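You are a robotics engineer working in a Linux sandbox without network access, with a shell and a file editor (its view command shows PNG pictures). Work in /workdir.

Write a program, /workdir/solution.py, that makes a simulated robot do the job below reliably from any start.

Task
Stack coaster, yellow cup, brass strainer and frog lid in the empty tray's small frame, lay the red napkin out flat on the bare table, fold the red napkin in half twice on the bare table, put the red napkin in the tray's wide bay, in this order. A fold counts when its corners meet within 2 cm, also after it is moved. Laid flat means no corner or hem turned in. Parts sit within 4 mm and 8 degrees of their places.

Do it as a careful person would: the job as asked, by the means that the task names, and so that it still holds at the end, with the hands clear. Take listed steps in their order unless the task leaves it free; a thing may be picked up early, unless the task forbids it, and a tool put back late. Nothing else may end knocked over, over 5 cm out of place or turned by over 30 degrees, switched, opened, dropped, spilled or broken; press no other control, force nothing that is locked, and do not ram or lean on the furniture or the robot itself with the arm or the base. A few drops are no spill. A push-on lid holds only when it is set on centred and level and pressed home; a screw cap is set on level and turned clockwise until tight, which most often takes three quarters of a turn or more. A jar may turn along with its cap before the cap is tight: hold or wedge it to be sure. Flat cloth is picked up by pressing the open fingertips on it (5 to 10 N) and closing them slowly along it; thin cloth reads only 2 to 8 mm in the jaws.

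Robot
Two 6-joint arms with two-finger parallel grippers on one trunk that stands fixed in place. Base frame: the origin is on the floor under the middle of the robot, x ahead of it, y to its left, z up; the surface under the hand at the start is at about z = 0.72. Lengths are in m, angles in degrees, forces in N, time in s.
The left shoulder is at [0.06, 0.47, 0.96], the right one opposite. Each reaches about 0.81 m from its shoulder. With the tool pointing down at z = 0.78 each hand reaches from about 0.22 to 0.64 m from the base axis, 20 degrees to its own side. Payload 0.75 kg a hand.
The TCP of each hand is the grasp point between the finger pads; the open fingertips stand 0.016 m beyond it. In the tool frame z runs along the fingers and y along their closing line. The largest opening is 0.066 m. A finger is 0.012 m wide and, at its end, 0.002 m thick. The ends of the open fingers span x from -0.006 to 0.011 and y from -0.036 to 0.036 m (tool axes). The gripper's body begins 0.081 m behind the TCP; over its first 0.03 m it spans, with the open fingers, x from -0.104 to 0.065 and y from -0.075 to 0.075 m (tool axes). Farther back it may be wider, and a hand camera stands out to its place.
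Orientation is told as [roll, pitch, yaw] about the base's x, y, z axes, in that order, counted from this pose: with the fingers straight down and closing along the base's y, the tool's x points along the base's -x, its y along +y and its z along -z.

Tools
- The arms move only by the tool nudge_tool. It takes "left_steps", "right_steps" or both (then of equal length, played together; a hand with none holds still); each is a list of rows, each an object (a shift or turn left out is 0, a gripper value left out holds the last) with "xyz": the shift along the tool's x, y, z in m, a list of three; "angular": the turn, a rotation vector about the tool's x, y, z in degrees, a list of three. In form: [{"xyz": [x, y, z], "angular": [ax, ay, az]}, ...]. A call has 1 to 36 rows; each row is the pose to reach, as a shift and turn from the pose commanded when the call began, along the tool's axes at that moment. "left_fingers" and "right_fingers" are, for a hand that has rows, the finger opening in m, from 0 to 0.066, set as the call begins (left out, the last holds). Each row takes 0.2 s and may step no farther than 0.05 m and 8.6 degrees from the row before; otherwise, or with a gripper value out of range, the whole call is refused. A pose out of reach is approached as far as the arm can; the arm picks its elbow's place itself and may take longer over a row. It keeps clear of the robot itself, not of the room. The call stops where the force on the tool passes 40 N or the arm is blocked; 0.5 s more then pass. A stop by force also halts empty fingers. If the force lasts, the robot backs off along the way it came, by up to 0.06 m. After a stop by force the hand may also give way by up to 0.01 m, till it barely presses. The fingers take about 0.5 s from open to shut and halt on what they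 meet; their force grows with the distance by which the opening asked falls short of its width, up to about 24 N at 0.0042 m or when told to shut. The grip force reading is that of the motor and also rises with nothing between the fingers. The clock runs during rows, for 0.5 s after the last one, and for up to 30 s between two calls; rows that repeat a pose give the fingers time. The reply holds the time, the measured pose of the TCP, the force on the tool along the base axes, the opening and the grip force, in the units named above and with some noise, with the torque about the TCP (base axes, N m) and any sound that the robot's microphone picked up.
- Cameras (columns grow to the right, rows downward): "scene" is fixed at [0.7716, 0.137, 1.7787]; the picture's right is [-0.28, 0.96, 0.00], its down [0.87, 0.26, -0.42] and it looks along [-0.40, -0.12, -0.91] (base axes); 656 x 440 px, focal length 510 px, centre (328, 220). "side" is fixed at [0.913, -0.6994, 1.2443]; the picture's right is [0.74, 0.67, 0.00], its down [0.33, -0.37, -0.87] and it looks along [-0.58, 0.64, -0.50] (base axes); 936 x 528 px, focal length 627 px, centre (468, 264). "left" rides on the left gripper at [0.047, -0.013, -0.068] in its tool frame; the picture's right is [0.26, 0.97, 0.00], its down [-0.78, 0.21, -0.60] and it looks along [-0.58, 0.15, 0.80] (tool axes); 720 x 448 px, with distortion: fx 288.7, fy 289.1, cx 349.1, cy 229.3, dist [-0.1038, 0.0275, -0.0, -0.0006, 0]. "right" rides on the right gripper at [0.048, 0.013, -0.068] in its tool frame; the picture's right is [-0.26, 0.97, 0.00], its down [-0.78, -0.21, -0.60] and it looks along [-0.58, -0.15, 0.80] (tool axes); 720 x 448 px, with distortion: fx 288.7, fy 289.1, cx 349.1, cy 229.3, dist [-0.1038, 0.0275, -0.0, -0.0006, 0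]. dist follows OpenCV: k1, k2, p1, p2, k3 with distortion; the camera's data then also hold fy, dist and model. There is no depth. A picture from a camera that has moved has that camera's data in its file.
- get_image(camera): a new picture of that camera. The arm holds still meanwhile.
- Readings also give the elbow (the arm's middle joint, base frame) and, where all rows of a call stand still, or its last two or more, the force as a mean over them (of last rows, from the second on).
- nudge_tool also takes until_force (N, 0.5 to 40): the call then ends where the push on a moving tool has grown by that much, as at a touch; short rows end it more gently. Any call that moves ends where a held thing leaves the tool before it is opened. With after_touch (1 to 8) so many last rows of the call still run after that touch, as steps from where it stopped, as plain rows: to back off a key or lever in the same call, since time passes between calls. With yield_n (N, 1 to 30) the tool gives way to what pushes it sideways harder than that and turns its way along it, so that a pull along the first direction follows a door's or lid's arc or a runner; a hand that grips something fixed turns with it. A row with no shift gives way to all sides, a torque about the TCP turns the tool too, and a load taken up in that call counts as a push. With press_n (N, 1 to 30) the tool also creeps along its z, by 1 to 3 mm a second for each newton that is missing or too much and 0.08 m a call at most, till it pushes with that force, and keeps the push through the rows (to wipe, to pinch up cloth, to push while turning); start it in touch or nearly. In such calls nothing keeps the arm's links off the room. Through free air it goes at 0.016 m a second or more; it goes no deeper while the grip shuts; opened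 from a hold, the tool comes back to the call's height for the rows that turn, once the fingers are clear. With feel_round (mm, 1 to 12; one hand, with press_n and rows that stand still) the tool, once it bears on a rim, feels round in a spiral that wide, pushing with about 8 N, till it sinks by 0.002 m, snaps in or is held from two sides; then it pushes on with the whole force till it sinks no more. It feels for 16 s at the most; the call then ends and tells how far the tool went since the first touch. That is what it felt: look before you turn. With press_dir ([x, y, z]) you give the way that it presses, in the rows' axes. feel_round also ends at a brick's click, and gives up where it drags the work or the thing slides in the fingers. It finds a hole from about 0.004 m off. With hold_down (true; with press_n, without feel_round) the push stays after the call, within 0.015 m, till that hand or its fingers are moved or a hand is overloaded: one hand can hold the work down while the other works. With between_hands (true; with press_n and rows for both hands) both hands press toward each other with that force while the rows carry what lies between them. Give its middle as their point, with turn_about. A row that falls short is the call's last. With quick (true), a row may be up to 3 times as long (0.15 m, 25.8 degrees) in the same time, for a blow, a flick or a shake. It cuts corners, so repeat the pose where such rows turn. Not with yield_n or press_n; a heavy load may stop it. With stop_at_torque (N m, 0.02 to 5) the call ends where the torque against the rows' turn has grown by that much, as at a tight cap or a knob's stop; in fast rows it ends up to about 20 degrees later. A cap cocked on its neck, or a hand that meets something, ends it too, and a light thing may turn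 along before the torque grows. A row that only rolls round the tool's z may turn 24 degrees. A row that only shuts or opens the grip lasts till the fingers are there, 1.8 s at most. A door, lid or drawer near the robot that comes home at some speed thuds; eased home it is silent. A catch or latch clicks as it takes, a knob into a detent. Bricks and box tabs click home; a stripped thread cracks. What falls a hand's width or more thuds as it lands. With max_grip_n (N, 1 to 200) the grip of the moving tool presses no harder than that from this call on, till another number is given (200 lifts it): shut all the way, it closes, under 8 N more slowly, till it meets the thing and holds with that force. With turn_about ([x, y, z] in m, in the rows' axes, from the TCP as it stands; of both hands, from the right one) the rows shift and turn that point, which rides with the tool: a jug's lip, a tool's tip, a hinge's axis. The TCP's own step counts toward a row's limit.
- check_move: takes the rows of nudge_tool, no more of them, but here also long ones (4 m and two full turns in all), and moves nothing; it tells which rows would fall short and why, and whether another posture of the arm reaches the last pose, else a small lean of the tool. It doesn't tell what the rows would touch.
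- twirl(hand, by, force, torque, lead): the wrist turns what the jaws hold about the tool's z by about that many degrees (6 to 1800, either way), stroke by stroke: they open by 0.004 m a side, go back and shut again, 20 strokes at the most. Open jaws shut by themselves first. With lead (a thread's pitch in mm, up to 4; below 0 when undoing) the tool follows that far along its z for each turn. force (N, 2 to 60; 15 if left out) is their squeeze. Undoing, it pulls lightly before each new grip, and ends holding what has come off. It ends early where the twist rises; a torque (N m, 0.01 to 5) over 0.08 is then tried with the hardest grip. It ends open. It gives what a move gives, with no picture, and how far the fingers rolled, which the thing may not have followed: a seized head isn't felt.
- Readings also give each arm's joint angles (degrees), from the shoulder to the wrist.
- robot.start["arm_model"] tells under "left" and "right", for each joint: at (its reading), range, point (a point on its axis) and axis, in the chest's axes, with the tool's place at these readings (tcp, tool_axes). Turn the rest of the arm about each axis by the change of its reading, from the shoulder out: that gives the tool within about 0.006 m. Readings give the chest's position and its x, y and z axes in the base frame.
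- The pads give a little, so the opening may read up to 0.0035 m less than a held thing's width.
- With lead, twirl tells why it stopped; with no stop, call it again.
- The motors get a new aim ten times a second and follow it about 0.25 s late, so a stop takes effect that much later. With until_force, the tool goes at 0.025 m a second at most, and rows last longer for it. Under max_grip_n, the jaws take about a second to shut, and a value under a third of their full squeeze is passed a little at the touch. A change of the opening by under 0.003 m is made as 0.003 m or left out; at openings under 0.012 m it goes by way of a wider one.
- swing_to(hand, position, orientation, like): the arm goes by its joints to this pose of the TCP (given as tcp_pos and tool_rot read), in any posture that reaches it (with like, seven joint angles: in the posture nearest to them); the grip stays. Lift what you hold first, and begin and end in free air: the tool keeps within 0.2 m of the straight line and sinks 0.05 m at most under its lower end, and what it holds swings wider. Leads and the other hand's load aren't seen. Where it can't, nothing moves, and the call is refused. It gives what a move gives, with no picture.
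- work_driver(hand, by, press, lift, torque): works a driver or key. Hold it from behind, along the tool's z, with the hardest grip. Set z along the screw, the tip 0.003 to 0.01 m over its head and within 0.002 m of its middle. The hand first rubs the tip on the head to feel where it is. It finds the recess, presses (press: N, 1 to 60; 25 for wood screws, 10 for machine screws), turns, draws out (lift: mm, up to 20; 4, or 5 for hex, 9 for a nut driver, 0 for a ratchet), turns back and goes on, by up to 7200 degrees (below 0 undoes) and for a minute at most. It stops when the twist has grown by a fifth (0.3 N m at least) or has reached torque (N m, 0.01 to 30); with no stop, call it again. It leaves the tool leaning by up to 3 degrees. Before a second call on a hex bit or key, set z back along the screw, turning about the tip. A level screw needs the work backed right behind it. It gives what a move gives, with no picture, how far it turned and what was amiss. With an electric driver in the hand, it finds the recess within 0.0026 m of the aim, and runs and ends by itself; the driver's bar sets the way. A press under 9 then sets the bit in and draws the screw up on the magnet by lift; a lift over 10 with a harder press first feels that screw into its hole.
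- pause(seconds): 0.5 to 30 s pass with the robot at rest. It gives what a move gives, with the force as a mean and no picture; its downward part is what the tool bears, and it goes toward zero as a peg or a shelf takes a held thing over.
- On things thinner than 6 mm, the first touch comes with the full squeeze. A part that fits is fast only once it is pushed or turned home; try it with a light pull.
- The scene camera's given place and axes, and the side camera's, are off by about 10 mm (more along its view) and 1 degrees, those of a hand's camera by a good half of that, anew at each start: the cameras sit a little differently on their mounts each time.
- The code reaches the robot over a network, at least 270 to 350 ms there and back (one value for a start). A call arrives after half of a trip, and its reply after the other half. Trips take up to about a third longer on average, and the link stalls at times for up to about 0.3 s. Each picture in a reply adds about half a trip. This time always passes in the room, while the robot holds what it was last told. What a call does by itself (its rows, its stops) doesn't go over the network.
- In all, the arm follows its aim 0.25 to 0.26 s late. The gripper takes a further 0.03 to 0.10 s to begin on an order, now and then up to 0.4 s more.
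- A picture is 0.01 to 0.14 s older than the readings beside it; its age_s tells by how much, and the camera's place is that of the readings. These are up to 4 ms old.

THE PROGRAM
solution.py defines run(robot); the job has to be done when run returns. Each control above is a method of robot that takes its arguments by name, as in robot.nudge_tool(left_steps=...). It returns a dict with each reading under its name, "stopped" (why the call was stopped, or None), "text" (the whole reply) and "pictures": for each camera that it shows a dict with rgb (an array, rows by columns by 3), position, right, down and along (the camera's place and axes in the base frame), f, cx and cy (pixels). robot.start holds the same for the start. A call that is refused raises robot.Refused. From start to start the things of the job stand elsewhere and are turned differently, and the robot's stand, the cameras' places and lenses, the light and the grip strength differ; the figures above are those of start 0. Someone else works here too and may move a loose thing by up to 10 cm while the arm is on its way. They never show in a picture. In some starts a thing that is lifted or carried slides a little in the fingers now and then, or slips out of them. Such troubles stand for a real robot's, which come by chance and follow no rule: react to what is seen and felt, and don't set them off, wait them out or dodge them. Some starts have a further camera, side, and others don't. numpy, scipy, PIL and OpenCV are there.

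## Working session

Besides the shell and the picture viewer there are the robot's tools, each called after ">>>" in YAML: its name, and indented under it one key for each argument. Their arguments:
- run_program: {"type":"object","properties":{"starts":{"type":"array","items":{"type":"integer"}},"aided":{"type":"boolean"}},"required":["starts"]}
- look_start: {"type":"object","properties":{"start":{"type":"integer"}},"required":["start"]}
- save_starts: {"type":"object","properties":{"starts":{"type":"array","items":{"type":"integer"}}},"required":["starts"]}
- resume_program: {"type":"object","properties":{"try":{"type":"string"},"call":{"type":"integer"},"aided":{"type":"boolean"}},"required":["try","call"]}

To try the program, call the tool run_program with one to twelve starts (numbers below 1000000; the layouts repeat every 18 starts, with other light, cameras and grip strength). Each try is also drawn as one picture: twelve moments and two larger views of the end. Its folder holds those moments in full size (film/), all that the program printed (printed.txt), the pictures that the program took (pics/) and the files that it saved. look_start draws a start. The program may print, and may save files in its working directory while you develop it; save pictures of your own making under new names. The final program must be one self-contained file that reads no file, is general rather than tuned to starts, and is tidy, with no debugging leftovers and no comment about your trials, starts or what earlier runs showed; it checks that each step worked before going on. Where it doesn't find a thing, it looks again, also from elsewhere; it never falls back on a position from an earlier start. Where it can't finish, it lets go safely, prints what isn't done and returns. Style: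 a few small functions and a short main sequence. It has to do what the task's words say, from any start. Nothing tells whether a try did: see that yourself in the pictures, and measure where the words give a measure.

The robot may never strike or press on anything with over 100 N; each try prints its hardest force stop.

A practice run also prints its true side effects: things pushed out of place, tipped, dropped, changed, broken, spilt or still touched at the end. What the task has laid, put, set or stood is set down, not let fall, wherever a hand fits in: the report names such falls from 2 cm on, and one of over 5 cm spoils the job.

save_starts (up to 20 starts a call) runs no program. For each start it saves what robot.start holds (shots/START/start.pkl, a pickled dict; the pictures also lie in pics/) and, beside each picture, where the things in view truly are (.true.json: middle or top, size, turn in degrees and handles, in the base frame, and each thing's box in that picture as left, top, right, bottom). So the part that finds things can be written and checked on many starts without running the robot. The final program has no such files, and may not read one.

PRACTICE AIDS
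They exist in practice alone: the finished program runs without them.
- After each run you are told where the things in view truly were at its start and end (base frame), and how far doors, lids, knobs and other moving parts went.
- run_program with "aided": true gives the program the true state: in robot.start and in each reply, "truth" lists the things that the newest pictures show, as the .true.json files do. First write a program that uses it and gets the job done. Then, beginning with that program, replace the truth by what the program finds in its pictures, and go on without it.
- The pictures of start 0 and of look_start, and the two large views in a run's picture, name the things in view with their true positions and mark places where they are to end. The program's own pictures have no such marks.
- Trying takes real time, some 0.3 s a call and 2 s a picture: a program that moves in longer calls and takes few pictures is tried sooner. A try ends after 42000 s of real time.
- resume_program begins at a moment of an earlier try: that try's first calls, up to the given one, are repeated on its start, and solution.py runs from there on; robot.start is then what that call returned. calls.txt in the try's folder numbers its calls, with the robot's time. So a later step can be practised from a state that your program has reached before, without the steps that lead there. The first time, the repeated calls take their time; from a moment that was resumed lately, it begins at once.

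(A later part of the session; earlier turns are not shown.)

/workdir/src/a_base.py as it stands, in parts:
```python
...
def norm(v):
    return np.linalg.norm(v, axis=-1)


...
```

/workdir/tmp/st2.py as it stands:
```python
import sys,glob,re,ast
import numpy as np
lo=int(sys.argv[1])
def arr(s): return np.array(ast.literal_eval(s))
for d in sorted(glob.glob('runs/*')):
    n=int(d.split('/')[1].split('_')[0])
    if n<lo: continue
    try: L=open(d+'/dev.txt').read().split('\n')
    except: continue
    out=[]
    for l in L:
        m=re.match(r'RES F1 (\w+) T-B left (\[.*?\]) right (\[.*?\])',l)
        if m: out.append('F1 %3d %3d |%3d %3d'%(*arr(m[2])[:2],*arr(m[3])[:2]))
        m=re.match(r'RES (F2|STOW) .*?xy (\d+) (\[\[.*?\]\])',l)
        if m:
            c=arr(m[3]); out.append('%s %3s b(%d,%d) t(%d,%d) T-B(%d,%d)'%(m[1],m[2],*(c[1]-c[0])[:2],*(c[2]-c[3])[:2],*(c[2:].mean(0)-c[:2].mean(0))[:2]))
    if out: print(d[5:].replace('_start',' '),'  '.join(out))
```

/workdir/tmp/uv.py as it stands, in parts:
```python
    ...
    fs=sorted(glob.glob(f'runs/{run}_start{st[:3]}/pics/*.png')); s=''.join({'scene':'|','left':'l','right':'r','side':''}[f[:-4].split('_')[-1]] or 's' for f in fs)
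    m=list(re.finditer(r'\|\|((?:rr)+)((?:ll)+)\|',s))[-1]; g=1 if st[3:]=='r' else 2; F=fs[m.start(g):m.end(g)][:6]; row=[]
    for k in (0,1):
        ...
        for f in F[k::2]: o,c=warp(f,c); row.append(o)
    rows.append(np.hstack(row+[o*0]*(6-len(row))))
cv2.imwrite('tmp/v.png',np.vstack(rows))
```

>>> run_program:
  starts: [433,434,435,436,437,438,440,441,442,443,444,445]

```text
start 433: the program ran to its end; ended at 708 s after 364 calls; force stops 0; side effects: none; picture: runs/253_start433/film.png
truly, at the start (base frame, m): wooden coaster middle [0.575, 0.3, 0.728], turned -81.0 degrees; yellow guest cup middle [0.564, 0.192, 0.745], turned -87.0 degrees; brass strainer middle [0.48, 0.098, 0.736], turned -136.0 degrees; frog lid middle [0.374, 0.106, 0.737], turned -177.0 degrees; red napkin middle [0.407, -0.265, 0.738], its own corners [[0.317, -0.209, 0.749], [0.343, -0.345, 0.748], [0.499, -0.321, 0.725], [0.462, -0.175, 0.73]], 31% lying open; bare table top [0.493, 0.04, 0.72], turned -90.0 degrees; tray's wide bay top [0.385, 0.364, 0.726], turned -90.0 degrees; guest tray middle [0.385, 0.32, 0.728], turned -90.0 degrees; bamboo dish middle [0.41, -0.265, 0.731], turned -77.0 degrees; spare wooden slat middle [0.692, 0.385, 0.886], turned -90.0 degrees; white tea cup middle [0.702, 0.458, 0.872], turned 145.0 degrees; purple-banded tea cup middle [0.665, 0.535, 0.876], turned 171.0 degrees
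truly, at the end (base frame, m): wooden coaster middle [0.388, 0.22, 0.734], turned 90.0 degrees; yellow guest cup middle [0.389, 0.219, 0.765], turned -93.0 degrees; brass strainer middle [0.388, 0.22, 0.784], turned -133.0 degrees; frog lid middle [0.387, 0.22, 0.811], turned -131.0 degrees; red napkin middle [0.392, 0.366, 0.731], its own corners [[0.475, 0.42, 0.729], [0.473, 0.416, 0.727], [0.467, 0.398, 0.736], [0.473, 0.411, 0.729]], 26% lying open; bare table top [0.493, 0.04, 0.72], turned -90.0 degrees; tray's wide bay top [0.386, 0.359, 0.726], turned -90.0 degrees; guest tray middle [0.387, 0.315, 0.728], turned -90.0 degrees; bamboo dish middle [0.41, -0.265, 0.731], turned -77.0 degrees
truly, parts that move: tea scale tare button slides from 0 (shut) to 2 (open) mm: -0 at the start, -0 to -0 on the way, -0 at the end

start 434: the program ran to its end; ended at 738 s after 345 calls; force stops 1, the hardest at 40 N; side effects: none; picture: runs/253_start434/film.png
truly, at the start (base frame, m): wooden coaster middle [0.743, 0.305, 0.728], turned 52.0 degrees; yellow guest cup middle [0.667, 0.168, 0.745], turned 4.0 degrees; brass strainer middle [0.491, 0.064, 0.736], turned -88.0 degrees; frog lid middle [0.484, 0.175, 0.737], turned -159.0 degrees; red napkin middle [0.527, -0.272, 0.738], its own corners [[0.443, -0.208, 0.749], [0.455, -0.345, 0.748], [0.613, -0.337, 0.725], [0.591, -0.188, 0.73]], 31% lying open; bare table top [0.593, 0.09, 0.72], turned -90.0 degrees; tray's wide bay top [0.485, 0.414, 0.726], turned -90.0 degrees; guest tray middle [0.485, 0.37, 0.728], turned -90.0 degrees; bamboo dish middle [0.53, -0.273, 0.731], turned -83.0 degrees
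truly, at the end (base frame, m): wooden coaster middle [0.484, 0.277, 0.734], turned 90.0 degrees; yellow guest cup middle [0.483, 0.276, 0.767], turned 46.0 degrees; brass strainer middle [0.485, 0.277, 0.786], turned -68.0 degrees; frog lid middle [0.486, 0.279, 0.813], turned 153.0 degrees; red napkin middle [0.49, 0.427, 0.733], its own corners [[0.566, 0.477, 0.728], [0.562, 0.475, 0.727], [0.568, 0.458, 0.734], [0.566, 0.471, 0.727]], 25% lying open; bare table top [0.593, 0.09, 0.72], turned -90.0 degrees; tray's wide bay top [0.485, 0.414, 0.726], turned -90.0 degrees; guest tray middle [0.485, 0.37, 0.728], turned -90.0 degrees

start 435: the program ran to its end; ended at 715 s after 357 calls; force stops 1, the hardest at 40 N; side effects: none; picture: runs/253_start435/film.png
truly, at the start (base frame, m): wooden coaster middle [0.629, 0.334, 0.728], turned -34.0 degrees; yellow guest cup middle [0.627, 0.224, 0.745], turned -83.0 degrees; brass strainer middle [0.566, 0.04, 0.736], turned 46.0 degrees; frog lid middle [0.452, 0.105, 0.737], turned -124.0 degrees; red napkin middle [0.468, -0.21, 0.738], its own corners [[0.384, -0.147, 0.749], [0.396, -0.284, 0.748], [0.555, -0.275, 0.725], [0.531, -0.126, 0.73]], 31% lying open; bare table top [0.543, 0.09, 0.72], turned -90.0 degrees; tray's wide bay top [0.435, 0.414, 0.726], turned -90.0 degrees; bamboo dish middle [0.471, -0.211, 0.731], turned -82.0 degrees; guest tray middle [0.435, 0.37, 0.728], turned -90.0 degrees
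truly, at the end (base frame, m): wooden coaster middle [0.435, 0.276, 0.734], turned 90.0 degrees; yellow guest cup middle [0.435, 0.276, 0.765], turned -47.0 degrees; brass strainer middle [0.435, 0.276, 0.784], turned 101.0 degrees; frog lid middle [0.436, 0.276, 0.811], turned -88.0 degrees; red napkin middle [0.445, 0.419, 0.73], its own corners [[0.513, 0.49, 0.729], [0.514, 0.486, 0.727], [0.508, 0.477, 0.736], [0.512, 0.485, 0.73]], 26% lying open; bare table top [0.543, 0.09, 0.72], turned -90.0 degrees; tray's wide bay top [0.436, 0.414, 0.726], turned -90.0 degrees; guest tray middle [0.436, 0.37, 0.728], turned -90.0 degrees; bamboo dish middle [0.471, -0.211, 0.731], turned -82.0 degrees

start 436: the program ran to its end; ended at 832 s after 405 calls; force stops 0; side effects: none; picture: runs/253_start436/film.png
truly, at the start (base frame, m): wooden coaster middle [0.579, 0.25, 0.728], turned 118.0 degrees; yellow guest cup middle [0.596, 0.135, 0.745], turned -98.0 degrees; brass strainer middle [0.511, 0.093, 0.736], turned 33.0 degrees; frog lid middle [0.367, -0.012, 0.737], turned 26.0 degrees; red napkin middle [0.424, -0.329, 0.738], its own corners [[0.364, -0.242, 0.749], [0.333, -0.376, 0.748], [0.486, -0.417, 0.725], [0.511, -0.268, 0.73]], 31% lying open; bare table top [0.493, 0.04, 0.72], turned -90.0 degrees; tray's wide bay top [0.385, 0.364, 0.726], turned -90.0 degrees; bamboo dish middle [0.427, -0.33, 0.731], turned -101.0 degrees; guest tray middle [0.385, 0.32, 0.728], turned -90.0 degrees; spare wooden slat middle [0.692, 0.385, 0.886], turned -90.0 degrees; box lid middle [0.62, -0.53, 0.806], turned -85.0 degrees; gift box middle [0.62, -0.53, 0.768], turned -85.0 degrees
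truly, at the end (base frame, m): wooden coaster middle [0.386, 0.224, 0.734], turned 90.0 degrees; yellow guest cup middle [0.385, 0.225, 0.765], turned -72.0 degrees; brass strainer middle [0.384, 0.225, 0.784], turned 37.0 degrees; frog lid middle [0.384, 0.224, 0.811], turned 77.0 degrees; red napkin middle [0.401, 0.369, 0.733], its own corners [[0.461, 0.426, 0.731], [0.453, 0.404, 0.73], [0.486, 0.419, 0.737], [0.471, 0.427, 0.732]], 26% lying open; bare table top [0.493, 0.04, 0.72], turned -90.0 degrees; tray's wide bay top [0.385, 0.364, 0.726], turned -90.0 degrees; guest tray middle [0.385, 0.32, 0.728], turned -90.0 degrees; bamboo dish middle [0.427, -0.33, 0.731], turned -101.0 degrees
truly, parts that move: tea scale tare button slides from 0 (shut) to 2 (open) mm: -0 at the start, -0 to -0 on the way, -0 at the end

start 437: the program ran to its end; ended at 674 s after 322 calls; force stops 0; side effects: none; picture: runs/253_start437/film.png
truly, at the start (base frame, m): wooden coaster middle [0.535, 0.364, 0.728], turned 7.0 degrees; yellow guest cup middle [0.655, 0.22, 0.745], turned 102.0 degrees; brass strainer middle [0.438, 0.171, 0.736], turned 28.0 degrees; frog lid middle [0.332, 0.219, 0.737], turned -62.0 degrees; red napkin middle [0.416, -0.261, 0.738], its own corners [[0.35, -0.178, 0.749], [0.328, -0.314, 0.748], [0.483, -0.345, 0.725], [0.498, -0.195, 0.73]], 31% lying open; bare table top [0.493, 0.14, 0.72], turned -90.0 degrees; tray's wide bay top [0.385, 0.464, 0.726], turned -90.0 degrees; guest tray middle [0.385, 0.42, 0.728], turned -90.0 degrees; bamboo dish middle [0.419, -0.262, 0.731], turned -97.0 degrees; spare wooden slat middle [0.691, 0.485, 0.886], turned -90.0 degrees
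truly, at the end (base frame, m): wooden coaster middle [0.385, 0.325, 0.734], turned 90.0 degrees; yellow guest cup middle [0.386, 0.325, 0.765], turned 51.0 degrees; brass strainer middle [0.386, 0.323, 0.784], turned 37.0 degrees; frog lid middle [0.386, 0.323, 0.811], turned -24.0 degrees; red napkin middle [0.396, 0.472, 0.73], its own corners [[0.461, 0.55, 0.729], [0.461, 0.547, 0.727], [0.458, 0.527, 0.731], [0.462, 0.537, 0.728]], 27% lying open; bare table top [0.493, 0.14, 0.72], turned -90.0 degrees; tray's wide bay top [0.386, 0.465, 0.726], turned -90.0 degrees; bamboo dish middle [0.419, -0.262, 0.731], turned -97.0 degrees; guest tray middle [0.386, 0.421, 0.728], turned -90.0 degrees
truly, parts that move: tea scale tare button slides from 0 (shut) to 2 (open) mm: -0 at the start, -0 to -0 on the way, -0 at the end

start 438: the program ran to its end; ended at 664 s after 329 calls; force stops 0; side effects: none; picture: runs/253_start438/film.png
truly, at the start (base frame, m): wooden coaster middle [0.521, 0.301, 0.728], turned -104.0 degrees; yellow guest cup middle [0.517, 0.064, 0.745], turned 151.0 degrees; brass strainer middle [0.365, 0.107, 0.736], turned -150.0 degrees; frog lid middle [0.296, 0.016, 0.737], turned 139.0 degrees; red napkin middle [0.418, -0.284, 0.738], its own corners [[0.331, -0.224, 0.749], [0.35, -0.361, 0.748], [0.507, -0.345, 0.725], [0.477, -0.197, 0.73]], 31% lying open; bare table top [0.443, 0.04, 0.72], turned -90.0 degrees; tray's wide bay top [0.335, 0.364, 0.726], turned -90.0 degrees; guest tray middle [0.335, 0.32, 0.728], turned -90.0 degrees; spare wooden slat middle [0.642, 0.385, 0.886], turned -90.0 degrees; bamboo dish middle [0.421, -0.285, 0.731], turned -80.0 degrees; white tea cup middle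 [0.652, 0.458, 0.872], turned 145.0 degrees; white-rimmed tasting cup middle [0.745, 0.153, 0.754], turned -160.0 degrees; purple-banded tea cup middle [0.615, 0.535, 0.876], turned 171.0 degrees
truly, at the end (base frame, m): wooden coaster middle [0.337, 0.224, 0.734], turned -90.0 degrees; yellow guest cup middle [0.338, 0.224, 0.765], turned 113.0 degrees; brass strainer middle [0.336, 0.224, 0.784], turned -148.0 degrees; frog lid middle [0.335, 0.224, 0.811], turned -160.0 degrees; red napkin middle [0.343, 0.357, 0.73], its own corners [[0.412, 0.424, 0.731], [0.411, 0.416, 0.729], [0.402, 0.427, 0.735], [0.406, 0.434, 0.728]], 28% lying open; bare table top [0.443, 0.04, 0.72], turned -90.0 degrees; tray's wide bay top [0.335, 0.364, 0.726], turned -90.0 degrees; guest tray middle [0.335, 0.32, 0.728], turned -90.0 degrees; bamboo dish middle [0.421, -0.285, 0.731], turned -80.0 degrees
truly, parts that move: tea scale tare button slides from 0 (shut) to 2 (open) mm: -0 at the start, -0 to -0 on the way, -0 at the end

start 440: the program ran to its end; ended at 718 s after 365 calls; force stops 0; side effects: none; picture: runs/253_start440/film.png
truly, at the start (base frame, m): wooden coaster middle [0.657, 0.248, 0.728], turned 128.0 degrees; yellow guest cup middle [0.572, 0.064, 0.745], turned -69.0 degrees; brass strainer middle [0.431, 0.086, 0.736], turned 15.0 degrees; frog lid middle [0.372, -0.037, 0.737], turned 28.0 degrees; red napkin middle [0.461, -0.353, 0.738], its own corners [[0.388, -0.277, 0.749], [0.378, -0.414, 0.748], [0.536, -0.43, 0.725], [0.537, -0.28, 0.73]], 31% lying open; bare table top [0.493, 0.04, 0.72], turned -90.0 degrees; tray's wide bay top [0.385, 0.364, 0.726], turned -90.0 degrees; guest tray middle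 [0.385, 0.32, 0.728], turned -90.0 degrees; spare wooden slat middle [0.692, 0.385, 0.886], turned -90.0 degrees; bamboo dish middle [0.464, -0.354, 0.731], turned -92.0 degrees; white tea cup middle [0.702, 0.458, 0.872], turned 145.0 degrees
truly, at the end (base frame, m): wooden coaster middle [0.385, 0.225, 0.734], turned -90.0 degrees; yellow guest cup middle [0.385, 0.226, 0.765], turned -31.0 degrees; brass strainer middle [0.385, 0.225, 0.784], turned 24.0 degrees; frog lid middle [0.384, 0.226, 0.811], turned 80.0 degrees; red napkin middle [0.392, 0.362, 0.73], its own corners [[0.454, 0.438, 0.73], [0.453, 0.436, 0.727], [0.456, 0.419, 0.735], [0.457, 0.431, 0.729]], 27% lying open; bare table top [0.493, 0.04, 0.72], turned -90.0 degrees; tray's wide bay top [0.385, 0.364, 0.726], turned -90.0 degrees; guest tray middle [0.385, 0.32, 0.728], turned -90.0 degrees; bamboo dish middle [0.464, -0.354, 0.731], turned -92.0 degrees
truly, parts that move: tea scale tare button slides from 0 (shut) to 2 (open) mm: -0 at the start, -0 to -0 on the way, -0 at the end

start 441: the program ran to its end; ended at 725 s after 355 calls; force stops 0; side effects: none; picture: runs/253_start441/film.png
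truly, at the start (base frame, m): wooden coaster middle [0.688, 0.188, 0.728], turned -2.0 degrees; yellow guest cup middle [0.61, -0.067, 0.745], turned -25.0 degrees; brass strainer middle [0.486, -0.085, 0.736], turned -78.0 degrees; frog lid middle [0.357, -0.051, 0.737], turned 148.0 degrees; red napkin middle [0.455, -0.385, 0.738], its own corners [[0.392, -0.301, 0.749], [0.366, -0.436, 0.748], [0.521, -0.471, 0.725], [0.539, -0.322, 0.73]], 32% lying open; bare table top [0.493, -0.06, 0.72], turned -90.0 degrees; tray's wide bay top [0.385, 0.264, 0.726], turned -90.0 degrees; guest tray middle [0.385, 0.22, 0.728], turned -90.0 degrees; bamboo dish middle [0.458, -0.387, 0.731], turned -98.0 degrees
truly, at the end (base frame, m): wooden coaster middle [0.385, 0.125, 0.734], turned 90.0 degrees; yellow guest cup middle [0.386, 0.124, 0.765], turned 10.0 degrees; brass strainer middle [0.384, 0.124, 0.784], turned -49.0 degrees; frog lid middle [0.385, 0.124, 0.811], turned 133.0 degrees; red napkin middle [0.394, 0.252, 0.732], its own corners [[0.463, 0.314, 0.73], [0.461, 0.306, 0.728], [0.459, 0.316, 0.735], [0.457, 0.327, 0.727]], 28% lying open; bare table top [0.493, -0.06, 0.72], turned -90.0 degrees; tray's wide bay top [0.385, 0.264, 0.726], turned -90.0 degrees; guest tray middle [0.385, 0.22, 0.728], turned -90.0 degrees; bamboo dish middle [0.458, -0.387, 0.731], turned -98.0 degrees
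truly, parts that move: tea scale tare button slides from 0 (shut) to 2 (open) mm: -0 at the start, -0 to -0 on the way, -0 at the end

start 442: the program ran to its end; ended at 656 s after 311 calls; force stops 0; side effects: none; picture: runs/253_start442/film.png
truly, at the start (base frame, m): wooden coaster middle [0.609, 0.159, 0.728], turned -112.0 degrees; yellow guest cup middle [0.548, 0.054, 0.745], turned -56.0 degrees; brass strainer middle [0.45, -0.07, 0.736], turned -137.0 degrees; frog lid middle [0.358, -0.062, 0.737], turned 112.0 degrees; red napkin middle [0.438, -0.402, 0.738], its own corners [[0.39, -0.308, 0.749], [0.342, -0.437, 0.748], [0.489, -0.497, 0.725], [0.532, -0.353, 0.73]], 31% lying open; bare table top [0.493, -0.06, 0.72], turned -90.0 degrees; tray's wide bay top [0.385, 0.264, 0.726], turned -90.0 degrees; bamboo dish middle [0.441, -0.404, 0.731], turned -108.0 degrees; wood-grain tea cup middle [0.711, 0.513, 0.87], turned 170.0 degrees; koi mug middle [0.752, 0.474, 0.896], turned 145.0 degrees
truly, at the end (base frame, m): wooden coaster middle [0.383, 0.127, 0.734], turned -90.0 degrees; yellow guest cup middle [0.384, 0.127, 0.765], turned -91.0 degrees; brass strainer middle [0.385, 0.125, 0.784], turned -94.0 degrees; frog lid middle [0.384, 0.125, 0.811], turned 123.0 degrees; red napkin middle [0.387, 0.27, 0.733], its own corners [[0.462, 0.32, 0.727], [0.454, 0.332, 0.728], [0.463, 0.309, 0.733], [0.466, 0.316, 0.728]], 25% lying open; bare table top [0.493, -0.06, 0.72], turned -90.0 degrees; tray's wide bay top [0.385, 0.264, 0.726], turned -90.0 degrees; guest tray middle [0.385, 0.22, 0.728], turned -90.0 degrees; bamboo dish middle [0.441, -0.404, 0.731], turned -108.0 degrees
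truly, parts that move: tea scale tare button slides from 0 (shut) to 2 (open) mm: -0 at the start, -0 to -0 on the way, -0 at the end

start 443: the program ran to its end; ended at 746 s after 378 calls; force stops 0; side effects: none; picture: runs/253_start443/film.png
truly, at the start (base frame, m): wooden coaster middle [0.56, 0.356, 0.728], turned -164.0 degrees; yellow guest cup middle [0.623, 0.19, 0.745], turned 65.0 degrees; brass strainer middle [0.452, 0.204, 0.736], turned 111.0 degrees; frog lid middle [0.376, 0.208, 0.737], turned -87.0 degrees; red napkin middle [0.473, -0.171, 0.738], its own corners [[0.427, -0.076, 0.749], [0.376, -0.204, 0.748], [0.52, -0.268, 0.725], [0.568, -0.125, 0.73]], 31% lying open; bare table top [0.493, 0.14, 0.72], turned -90.0 degrees; tray's wide bay top [0.385, 0.464, 0.726], turned -90.0 degrees; guest tray middle [0.385, 0.42, 0.728], turned -90.0 degrees; bamboo dish middle [0.475, -0.173, 0.731], turned -110.0 degrees; spare wooden slat middle [0.692, 0.485, 0.886], turned -90.0 degrees; white tea cup middle [0.702, 0.558, 0.872], turned 145.0 degrees; white-rimmed tasting cup middle [0.795, 0.253, 0.754], turned -160.0 degrees
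truly, at the end (base frame, m): wooden coaster middle [0.386, 0.327, 0.734], turned -90.0 degrees; yellow guest cup middle [0.387, 0.326, 0.765], turned 26.0 degrees; brass strainer middle [0.386, 0.325, 0.784], turned 114.0 degrees; frog lid middle [0.386, 0.324, 0.811], turned -63.0 degrees; red napkin middle [0.387, 0.457, 0.732], its own corners [[0.457, 0.529, 0.73], [0.46, 0.509, 0.727], [0.42, 0.53, 0.735], [0.456, 0.53, 0.732]], 28% lying open; bare table top [0.493, 0.14, 0.72], turned -90.0 degrees; tray's wide bay top [0.385, 0.464, 0.726], turned -90.0 degrees; guest tray middle [0.385, 0.42, 0.728], turned -90.0 degrees; bamboo dish middle [0.477, -0.174, 0.731], turned -110.0 degrees
truly, parts that move: tea scale tare button slides from 0 (shut) to 2 (open) mm: -0 at the start, -0 to -0 on the way, -0 at the end

start 444: the program ran to its end; ended at 743 s after 373 calls; force stops 0; side effects: none; picture: runs/253_start444/film.png
truly, at the start (base frame, m): wooden coaster middle [0.642, 0.348, 0.728], turned 148.0 degrees; yellow guest cup middle [0.649, 0.216, 0.745], turned 34.0 degrees; brass strainer middle [0.412, 0.226, 0.736], turned 47.0 degrees; frog lid middle [0.557, 0.168, 0.737], turned 86.0 degrees; red napkin middle [0.606, -0.19, 0.738], its own corners [[0.508, -0.15, 0.749], [0.556, -0.28, 0.748], [0.706, -0.231, 0.725], [0.646, -0.093, 0.73]], 32% lying open; bare table top [0.593, 0.14, 0.72], turned -90.0 degrees; tray's wide bay top [0.485, 0.464, 0.726], turned -90.0 degrees; guest tray middle [0.485, 0.42, 0.728], turned -90.0 degrees
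truly, at the end (base frame, m): wooden coaster middle [0.483, 0.326, 0.734], turned -91.0 degrees; yellow guest cup middle [0.483, 0.325, 0.765], turned 68.0 degrees; brass strainer middle [0.483, 0.326, 0.784], turned 61.0 degrees; frog lid middle [0.483, 0.326, 0.811], turned 108.0 degrees; red napkin middle [0.482, 0.477, 0.733], its own corners [[0.55, 0.54, 0.729], [0.55, 0.534, 0.727], [0.558, 0.509, 0.727], [0.559, 0.521, 0.727]], 24% lying open; bare table top [0.593, 0.14, 0.72], turned -90.0 degrees; tray's wide bay top [0.484, 0.464, 0.726], turned -90.0 degrees
truly, parts that move: tea scale tare button slides from 0 (shut) to 2 (open) mm: -0 at the start, -0 to -0 on the way, -0 at the end

start 445: the program ran to its end; ended at 857 s after 410 calls; force stops 0; side effects: none; picture: runs/253_start445/film.png
truly, at the start (base frame, m): wooden coaster middle [0.427, 0.164, 0.728], turned 154.0 degrees; yellow guest cup middle [0.625, 0.213, 0.745], turned 80.0 degrees; brass strainer middle [0.518, 0.205, 0.736], turned 169.0 degrees; frog lid middle [0.614, 0.354, 0.737], turned -107.0 degrees; red napkin middle [0.493, -0.187, 0.738], its own corners [[0.414, -0.117, 0.749], [0.416, -0.255, 0.748], [0.574, -0.259, 0.725], [0.563, -0.108, 0.73]], 31% lying open; bare table top [0.493, 0.14, 0.72], turned -90.0 degrees; tray's wide bay top [0.385, 0.464, 0.726], turned -90.0 degrees; guest tray middle [0.385, 0.42, 0.728], turned -90.0 degrees; bamboo dish middle [0.496, -0.188, 0.731], turned -87.0 degrees; spare wooden slat middle [0.691, 0.485, 0.886], turned -90.0 degrees
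truly, at the end (base frame, m): wooden coaster middle [0.385, 0.326, 0.734], turned -90.0 degrees; yellow guest cup middle [0.385, 0.325, 0.765], turned 39.0 degrees; brass strainer middle [0.386, 0.323, 0.784], turned 173.0 degrees; frog lid middle [0.386, 0.323, 0.811], turned -69.0 degrees; red napkin middle [0.4, 0.444, 0.74], its own corners [[0.461, 0.453, 0.735], [0.462, 0.393, 0.736], [0.421, 0.573, 0.732], [0.447, 0.524, 0.738]], 34% lying open; bare table top [0.493, 0.14, 0.72], turned -90.0 degrees; tray's wide bay top [0.385, 0.464, 0.726], turned -90.0 degrees; guest tray middle [0.385, 0.42, 0.728], turned -90.0 degrees; bamboo dish middle [0.496, -0.188, 0.731], turned -87.0 degrees
truly, parts that move: tea scale tare button slides from 0 (shut) to 2 (open) mm: -0 at the start, -0 to -0 on the way, -0 at the end
Not done: put the napkin in the tray. Reason: the napkin has come unfolded.
```

```bash
cd /workdir; cat > tmp/m253.py <<'E'
import numpy as np
D={433:[[0.475,0.42,0.729],[0.473,0.416,0.727],[0.467,0.398,0.736],[0.473,0.411,0.729]],
434:[[0.566,0.477,0.728],[0.562,0.475,0.727],[0.568,0.458,0.734],[0.566,0.471,0.727]],
435:[[0.513,0.49,0.729],[0.514,0.486,0.727],[0.508,0.477,0.736],[0.512,0.485,0.73]],
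436:[[0.461,0.426,0.731],[0.453,0.404,0.73],[0.486,0.419,0.737],[0.471,0.427,0.732]],
437:[[0.461,0.55,0.729],[0.461,0.547,0.727],[0.458,0.527,0.731],[0.462,0.537,0.728]],
438:[[0.412,0.424,0.731],[0.411,0.416,0.729],[0.402,0.427,0.735],[0.406,0.434,0.728]],
440:[[0.454,0.438,0.73],[0.453,0.436,0.727],[0.456,0.419,0.735],[0.457,0.431,0.729]],
441:[[0.463,0.314,0.73],[0.461,0.306,0.728],[0.459,0.316,0.735],[0.457,0.327,0.727]],
442:[[0.462,0.32,0.727],[0.454,0.332,0.728],[0.463,0.309,0.733],[0.466,0.316,0.728]],
443:[[0.457,0.529,0.73],[0.46,0.509,0.727],[0.42,0.53,0.735],[0.456,0.53,0.732]],
444:[[0.55,0.54,0.729],[0.55,0.534,0.727],[0.558,0.509,0.727],[0.559,0.521,0.727]],
445:[[0.461,0.453,0.735],[0.462,0.393,0.736],[0.421,0.573,0.732],[0.447,0.524,0.738]]}
E0={};exec(open('tmp/m252.py').read().split('for k')[0],E0)
for k,c in (E0['D']|D).items():
    c=np.array(c); d=c[:,None]-c[None]; r=((c-c[1])[:,:2]*1000).round().astype(int)
    print(k,'xy %.1f'%(np.linalg.norm(d[...,:2],axis=-1).max()*1000),'3D %.1f'%(np.linalg.norm(d,axis=-1).max()*1000),'layers 2,3,4 vs bottom',r[0],r[3],r[2])
E
python3 tmp/m253.py; for d in runs/253_*; do echo -n "${d:14} "; ls $d/pics/*.png | sed 's/.*\///; s/.png//' | awk -F_ '$1+0>150{printf "%s", ($2=="scene"?" |"$1:substr($2,1,1))}'; echo; done; python3 tmp/us.py 253 '433 434 436 437 440 442' 230 4; cp tmp/v.png tmp/v1.png;  python3 tmp/us.py 253 '443 444 445 441 438 435' 230 4; python3 -c "
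import cv2,numpy as np
cv2.imwrite('tmp/v.png',np.hstack([cv2.imread('tmp/v1.png'),cv2.imread('tmp/v.png')]))"
```

```text
422 xy 13.0 3D 13.4 layers 2,3,4 vs bottom [0 4] [1 2] [ 1 -9]
423 xy 15.0 3D 17.0 layers 2,3,4 vs bottom [ 0 11] [ 0 15] [-2  5]
424 xy 30.1 3D 31.8 layers 2,3,4 vs bottom [6 7] [ 24 -12] [30  3]
425 xy 8.5 3D 8.6 layers 2,3,4 vs bottom [-1  6] [-1  5] [ 2 -2]
426 xy 52.8 3D 53.0 layers 2,3,4 vs bottom [17 50] [ 5 42] [11 38]
427 xy 9.2 3D 11.6 layers 2,3,4 vs bottom [-2  8] [-2  9] [-4  3]
428 xy 20.1 3D 20.9 layers 2,3,4 vs bottom [0 3] [ 0 -6] [ -2 -17]
429 xy 40.3 3D 47.9 layers 2,3,4 vs bottom [17 13] [13 22] [10 39]
430 xy 77.9 3D 78.3 layers 2,3,4 vs bottom [ 25 -25] [ 36 -47] [ 32 -71]
431 xy 19.7 3D 20.9 layers 2,3,4 vs bottom [-1  3] [-9 -4] [ -9 -15]
432 xy 95.6 3D 96.7 layers 2,3,4 vs bottom [ 5 11] [ 26 -50] [ 16 -84]
439 xy 11.2 3D 17.2 layers 2,3,4 vs bottom [4 1] [10 -5] [ 8 -6]
433 xy 23.4 3D 24.4 layers 2,3,4 vs bottom [2 4] [ 0 -5] [ -6 -18]
434 xy 19.1 3D 20.0 layers 2,3,4 vs bottom [4 2] [ 4 -4] [  6 -17]
435 xy 13.9 3D 15.6 layers 2,3,4 vs bottom [-1  4] [-2 -1] [-6 -9]
436 xy 36.2 3D 36.9 layers 2,3,4 vs bottom [ 8 22] [18 23] [33 15]
437 xy 23.2 3D 23.3 layers 2,3,4 vs bottom [0 3] [  1 -10] [ -3 -20]
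438 xy 18.7 3D 18.7 layers 2,3,4 vs bottom [1 8] [-5 18] [-9 11]
440 xy 19.1 3D 19.7 layers 2,3,4 vs bottom [1 2] [ 4 -5] [  3 -17]
441 xy 21.4 3D 21.4 layers 2,3,4 vs bottom [2 8] [-4 21] [-2 10]
442 xy 24.7 3D 25.2 layers 2,3,4 vs bottom [  8 -12] [ 12 -16] [  9 -23]
443 xy 45.2 3D 45.9 layers 2,3,4 vs bottom [-3 20] [-4 21] [-40  21]
444 xy 32.0 3D 32.1 layers 2,3,4 vs bottom [0 6] [  9 -13] [  8 -25]
445 xy 184.6 3D 184.7 layers 2,3,4 vs bottom [-1 60] [-15 131] [-41 180]
433 llllllllllllll |242 |243r |257r |266l |285 |286rrll |322 |323lrlrrr |364 |365 |372rl |407
434 llll |166 |167r |192 |203r |213l |231 |251 |269 |270rrll |313 |314lrlrrr |353 |354 |355rl |389
435 llllllllllllll |224 |225r |248r |257l |278 |279rrll |324 |325lrlrrr |363 |364 |365rl |400
436 ll |158 |159r |174r |184l |204 |219 |234 |235rrll |280 |281lrlrrr |324 |325 |332rl |360rl |388rl |417rl |449
437 llll |185 |186r |211r |221l |241 |242rrll |284 |285lrlrrr |326 |327 |328rl |366
438 llllllll |202 |203r |218r |232l |252 |253rrll |293 |294lrlrrr |332 |333 |340rl |374
440 lllllllllll |211 |212r |226r |236l |255 |256rrrrllll |329 |330lrlrrr |369 |370 |377rl |410
441 llrrrrrrllllll |216 |217r |230r |239l |259 |260rrrrll |314 |315lrlrrr |357 |358 |365rl |398
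442 ll |167 |168r |182r |192l |212 |213rrllll |271 |272lrlrrr |310 |311 |318rl |353
443 lll |174 |175r |200 |210r |219l |239 |240rrrrrrrrll |340 |341lrlrrr |381 |382 |389rl |424
444 llllllllllllllll |228 |229r |255 |265r |274l |293 |294rrll |337 |338lrlrrr |379 |380 |381rl |418
445 ll |175 |176r |202r |213l |232 |248 |262 |263rrllll |318 |319lrlrrr |360 |361 |362rl |390rl |423rl |457
```

View /workdir/tmp/v.png

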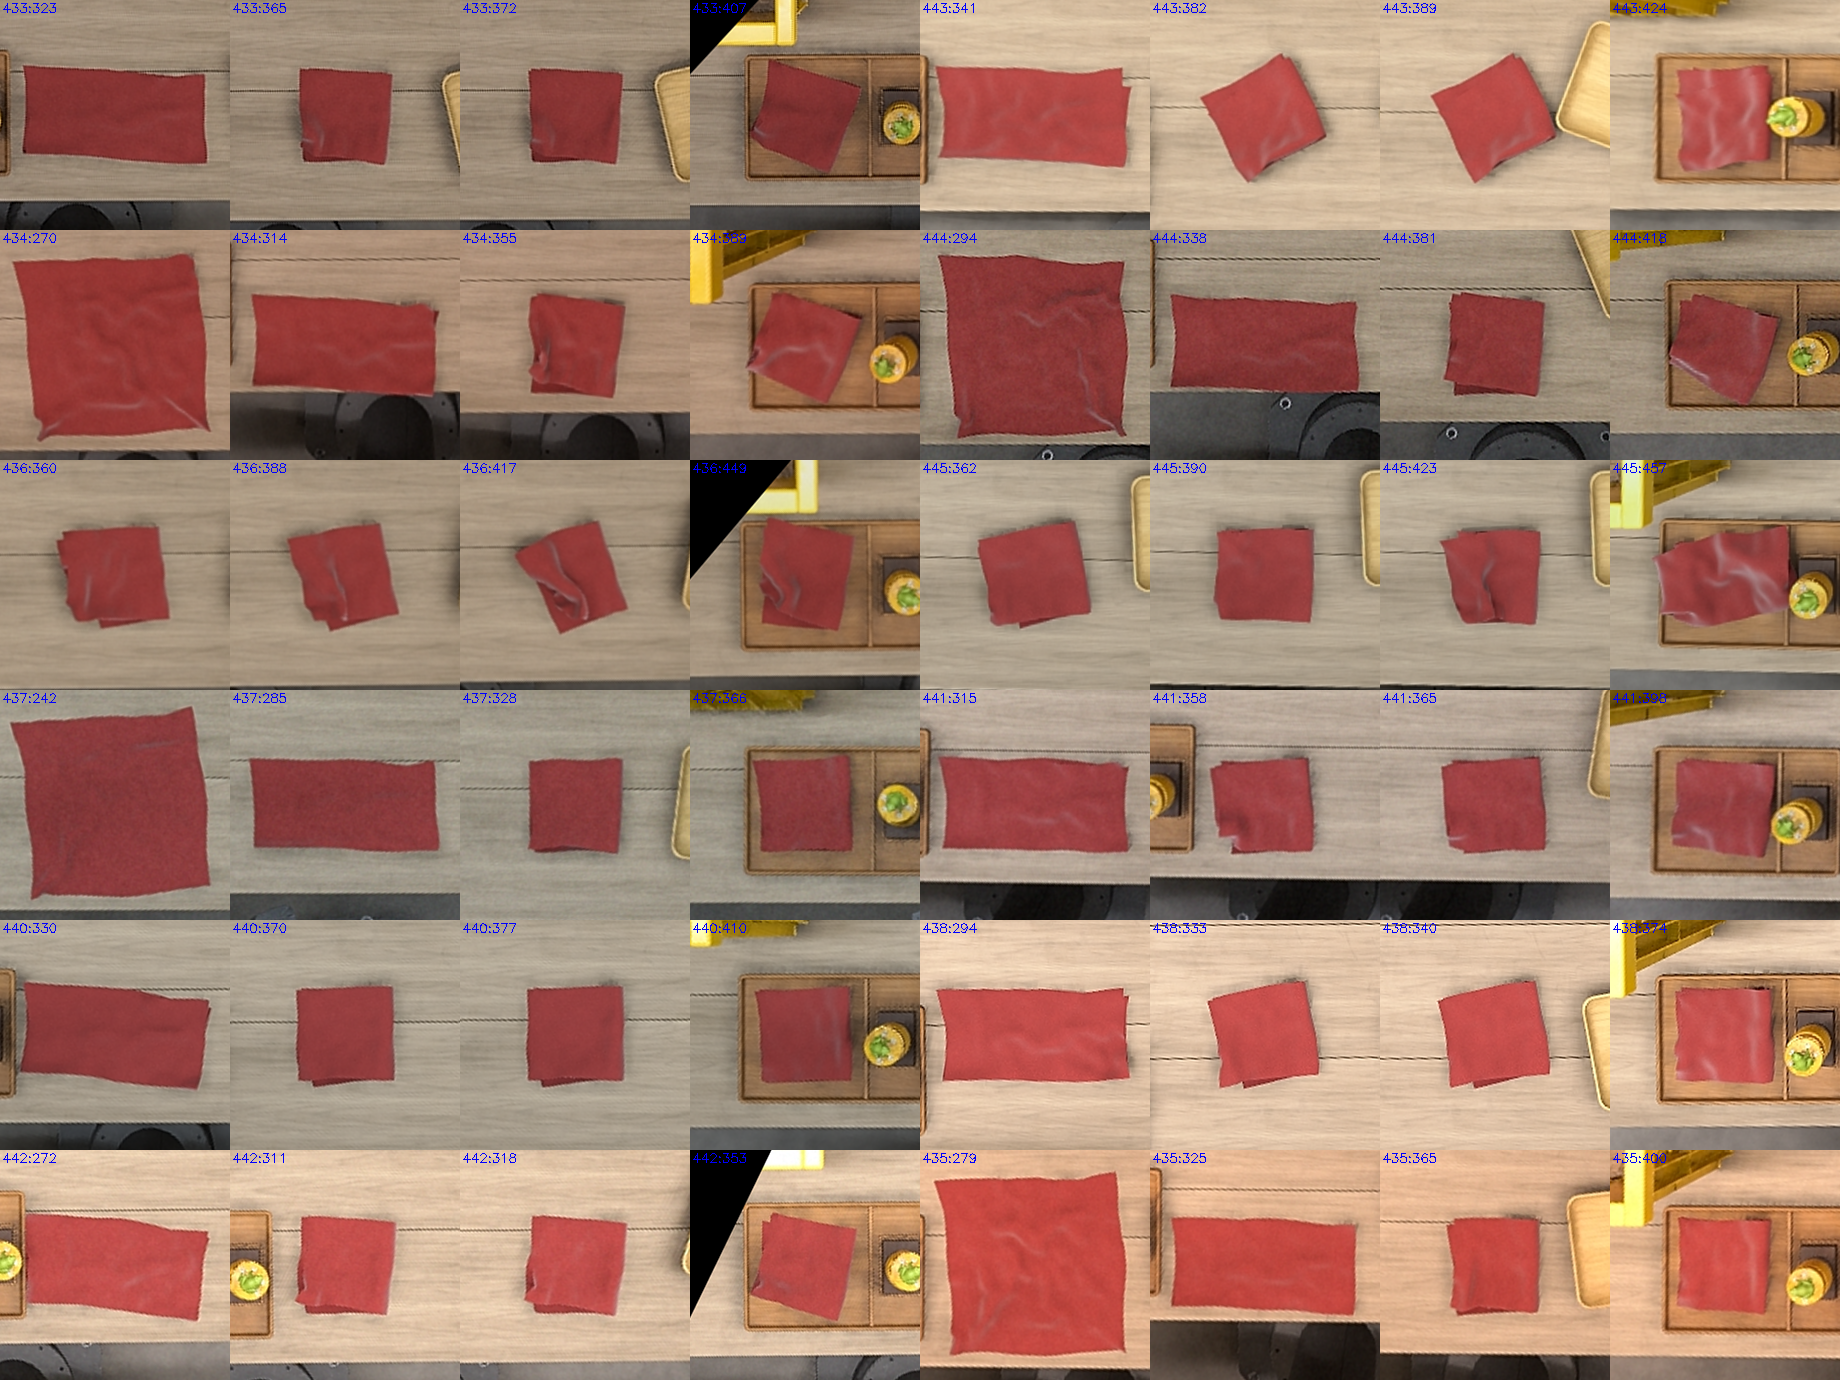

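```bash
cd /workdir; for r in 241 242 248 249 251; do f=$(ls -d runs/${r}_* | head -1)/solution.py; echo "$r $(grep -o "P.get('lift', [.0-9]*), SIDE / 2 - ear - P.get('reach', [.0-9]*)" $f) $(grep '^VAR' $f)"; done; python3 tmp/st2.py 241 | grep STOW | while read r s rest; do d=runs/${r}_start$s; [ -d $d ] || continue; echo "$r $s n=$(grep -c 'RES end -1' $d/dev.txt) ear=$(grep 'RES  ear' $d/dev.txt | tail -1 | cut -c10-) ${rest:22}"; done | sed 's/  */ /g'
```

```text
241 P.get('lift', .011), SIDE / 2 - ear - P.get('reach', .009) VAR=[dict()]
242 P.get('lift', .011), SIDE / 2 - ear - P.get('reach', .009) VAR=[dict()]
248 P.get('lift', .013), SIDE / 2 - ear - P.get('reach', .011) VAR=[dict()]
249 P.get('lift', .013), SIDE / 2 - ear - P.get('reach', .011) VAR=[dict()]
251 P.get('lift', .012), SIDE / 2 - ear - P.get('reach', .01) VAR=[dict(skew=12,lay=4),dict(skew=22,w=.035,lay=4)]
241 361 n=1 ear=[46] 2 34 b(3,10) t(-21,21) T-B(-14,10) STOW 21 b(-1,10) t(2,6) T-B(-18,4)
241 362 n=1 ear=[40] 2 12 b(9,9) t(8,-4) T-B(2,0) STOW 17 b(2,10) t(2,4) T-B(-2,-10)
241 363 n=1 ear=[39] 2 25 b(7,10) t(-3,-2) T-B(9,16) STOW 14 b(-5,14) t(3,3) T-B(7,4)
241 365 n=1 ear=[41] 2 19 b(9,11) t(0,1) T-B(3,12) STOW 14 b(-2,14) t(6,4) T-B(0,-1)
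241 366 n=1 ear=[38] 2 28 b(-18,22) t(-11,2) T-B(1,0) STOW 37 b(-22,24) t(-13,-4) T-B(-18,0)
241 367 n=3 ear=[41] 2 24 b(8,10) t(-4,-2) T-B(16,5) STOW 185 b(-17,13) t(11,-8) T-B(10,174)
241 368 n=3 ear=[46] 2 31 b(7,-2) t(-26,17) T-B(6,1) STOW 38 b(2,-3) t(-21,32) T-B(7,-8)
241 369 n=2 ear=[40] 2 21 b(10,6) t(-7,8) T-B(12,-1) STOW 21 b(1,7) t(-1,9) T-B(5,-13)
241 370 n=3 ear=[45] 2 25 b(8,8) t(-21,9) T-B(7,13) STOW 169 b(-65,-7) t(-13,8) T-B(17,156)
241 371 n=3 ear=[29] 2 39 b(8,5) t(-11,8) T-B(16,30) STOW 124 b(-23,29) t(8,33) T-B(17,93)
241 373 n=1 ear=[35] 2 15 b(2,10) t(-12,9) T-B(6,4) STOW 8 b(8,-1) t(-1,5) T-B(-1,-5)
242 374 n=3 ear=[31] 2 9 b(1,7) t(-3,-2) T-B(5,2) STOW 16 b(0,7) t(2,5) T-B(-14,-1)
242 375 n=3 ear=[34] 2 32 b(-1,5) t(-32,4) T-B(-1,1) STOW 192 b(-31,-16) t(-17,-8) T-B(1,179)
242 376 n=1 ear=[42] 2 14 b(5,5) t(-6,0) T-B(-2,10) STOW 15 b(-2,9) t(4,4) T-B(2,8)
242 377 n=1 ear=[31] 2 16 b(10,7) t(-11,4) T-B(-2,10) STOW 13 b(-3,12) t(4,6) T-B(-7,4)
242 378 n=1 ear=[44] 2 17 b(6,9) t(-7,1) T-B(-7,11) STOW 18 b(-4,12) t(-2,7) T-B(-10,3)
242 379 n=3 ear=[40] 2 17 b(-2,15) t(-9,-8) T-B(-7,4) STOW 252 b(-13,-161) t(-46,-93) T-B(-28,125)
242 380 n=2 ear=[31] 2 24 b(9,10) t(1,4) T-B(17,3) STOW 22 b(0,10) t(1,6) T-B(16,-8)
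242 381 n=1 ear=[42] 2 21 b(5,11) t(-10,1) T-B(4,13) STOW 12 b(6,4) t(2,3) T-B(0,8)
242 382 n=1 ear=[33] 2 25 b(5,13) t(-4,10) T-B(-1,13) STOW 15 b(-3,15) t(2,11) T-B(0,3)
242 383 n=1 ear=[35] 2 15 b(7,14) t(5,-2) T-B(1,7) STOW 28 b(5,6) t(17,-6) T-B(-17,0)
242 384 n=1 ear=[38] 2 18 b(16,7) t(-3,4) T-B(1,11) STOW 15 b(0,13) t(4,6) T-B(-8,5)
247 379 n=3 ear= -4) T-B(-4,-17)
248 386 n=1 ear=[33] 2 21 b(19,10) t(-7,2) T-B(3,-3) STOW 22 b(2,12) t(1,7) T-B(-1,-12)
248 387 n=1 ear=[35] 2 13 b(8,9) t(3,-7) T-B(0,5) STOW 21 b(3,13) t(2,-12) T-B(6,7)
248 388 n=1 ear=[33] 2 15 b(5,10) t(-2,-15) T-B(2,1) STOW 23 b(2,15) t(1,-22) T-B(-5,4)
248 390 n=4 ear=[36] 2 14 b(2,13) t(1,-2) T-B(-2,-6) STOW 6 b(0,-4) t(5,0) T-B(-1,-4)
248 391 n=1 ear=[31] 2 18 b(-1,13) t(-13,8) T-B(1,7) STOW 14 b(-5,14) t(5,6) T-B(-5,-3)
248 392 n=4 ear=[46] 2 25 b(2,16) t(0,-7) T-B(14,9) STOW 50 b(-5,14) t(24,-15) T-B(21,-20)
248 393 n=2 ear=[31] 2 146 b(23,12) t(63,131) T-B(-15,-62) STOW 209 b(1,19) t(130,156) T-B(-62,-78)
248 394 n=1 ear=[45] 2 21 b(6,10) t(-5,1) T-B(-1,14) STOW 17 b(-1,9) t(5,4) T-B(-7,10)
248 395 n=1 ear=[37] 2 17 b(9,8) t(-11,11) T-B(-6,4) STOW 18 b(-4,13) t(0,9) T-B(-6,-7)
248 396 n=1 ear=[46] 2 23 b(5,10) t(-4,7) T-B(8,13) STOW 13 b(-2,11) t(6,3) T-B(9,1)
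248 397 n=4 ear=[46] 2 24 b(4,6) t(-7,12) T-B(10,-12) STOW 41 b(-7,18) t(2,-2) T-B(16,-26)
249 398 n=1 ear=[35] 2 23 b(7,19) t(4,-11) T-B(13,-5) STOW 30 b(4,19) t(3,-10) T-B(2,-15)
249 399 n=1 ear=[42] 2 42 b(6,42) t(-1,-4) T-B(6,5) STOW 39 b(9,38) t(3,1) T-B(-1,-2)
249 400 n=1 ear=[43] 2 17 b(10,6) t(-14,12) T-B(0,-1) STOW 19 b(13,-14) t(4,5) T-B(-1,-7)
249 401 n=1 ear=[31] 2 48 b(4,48) t(-2,-7) T-B(12,14) STOW 53 b(-3,53) t(5,-4) T-B(-2,10)
249 402 n=1 ear=[41] 2 15 b(9,13) t(1,4) T-B(5,-6) STOW 21 b(-3,13) t(3,5) T-B(-5,-12)
249 403 n=6 ear=[46] 2 46 b(30,-6) t(-12,15) T-B(18,-14) STOW 70 b(3,19) t(36,-25) T-B(-7,-48)
249 404 n=1 ear=[39] 2 11 b(1,11) t(-2,0) T-B(-2,0) STOW 22 b(-14,15) t(0,7) T-B(-3,-11)
249 405 n=2 ear=[35] 2 40 b(8,6) t(-22,35) T-B(0,-9) STOW 35 b(11,3) t(-13,28) T-B(0,-19)
249 407 n=1 ear=[43] 2 17 b(5,5) t(-15,10) T-B(-3,7) STOW 13 b(-1,6) t(1,8) T-B(-7,5)
249 412 n=1 ear=[38] 2 11 b(4,11) t(-6,7) T-B(4,1) STOW 14 b(-4,15) t(3,5) T-B(-4,1)
251 409 n=1 ear=[42] 2 8 b(3,6) t(-3,3) T-B(4,3) STOW 18 b(2,4) t(3,10) T-B(-2,-11)
251 410 n=1 ear=[46] 2 18 b(2,9) t(3,0) T-B(-3,13) STOW 16 b(-2,8) t(2,6) T-B(-10,7)
251 411 n=1 ear=[46] 2 45 b(30,-12) t(1,29) T-B(21,-7) STOW 51 b(22,-13) t(7,31) T-B(16,-23)
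251 413 n=1 ear=[43] 2 11 b(2,11) t(-5,5) T-B(-3,2) STOW 22 b(-1,14) t(0,9) T-B(0,-10)
251 415 n=1 ear=[46] 2 10 b(6,5) t(3,0) T-B(4,3) STOW 10 b(1,6) t(3,8) T-B(-4,-2)
251 416 n=1 ear=[31] 2 39 b(9,2) t(-4,15) T-B(27,-14) STOW 29 b(2,3) t(3,10) T-B(15,-19)
251 417 n=1 ear=[39] 2 51 b(9,6) t(-4,51) T-B(4,-5) STOW 17 b(0,9) t(10,12) T-B(-3,6)
251 418 n=1 ear=[39] 2 25 b(18,-2) t(-7,13) T-B(11,0) STOW 10 b(0,7) t(3,11) T-B(-1,-1)
251 419 n=1 ear=[44] 2 20 b(7,12) t(-5,-4) T-B(-7,12) STOW 16 b(9,-1) t(-5,2) T-B(-9,2)
251 420 n=1 ear=[42] 2 64 b(-40,14) t(-16,3) T-B(30,-20) STOW 98 b(-30,7) t(-25,28) T-B(54,-36)
251 421 n=8 ear=[46] 2 113 b(34,-31) t(-79,18) T-B(-48,17) STOW 91 b(35,-30) t(-27,-41) T-B(-58,-14)
```

```bash
cd /workdir; sed -i 's/\[:6\]; row/[:8]; row/; s/(6-len(row))/(8-len(row))/' tmp/uv.py; python3 tmp/uv.py 253 '443r'; cp tmp/v.png tmp/v1.png; python3 tmp/us.py 253 '436 445' 230 8;  python3 - <<'E'
import cv2,numpy as np,glob
rows=[cv2.imread('tmp/v1.png'),cv2.imread('tmp/v.png')]
for s,lo,hi in (('436',332,388),('445',362,423)):
    fs=[f for f in sorted(glob.glob(f'runs/253_start{s}/pics/*.png')) if lo<int(f.split('/')[-1][:3])<hi and 'scene' not in f]
    rows.append(np.hstack([cv2.resize(cv2.imread(f),(460,286)) for f in fs[:4]]))
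cv2.imwrite('tmp/v.png',np.vstack(rows))
E
```

```text
(no output)
```

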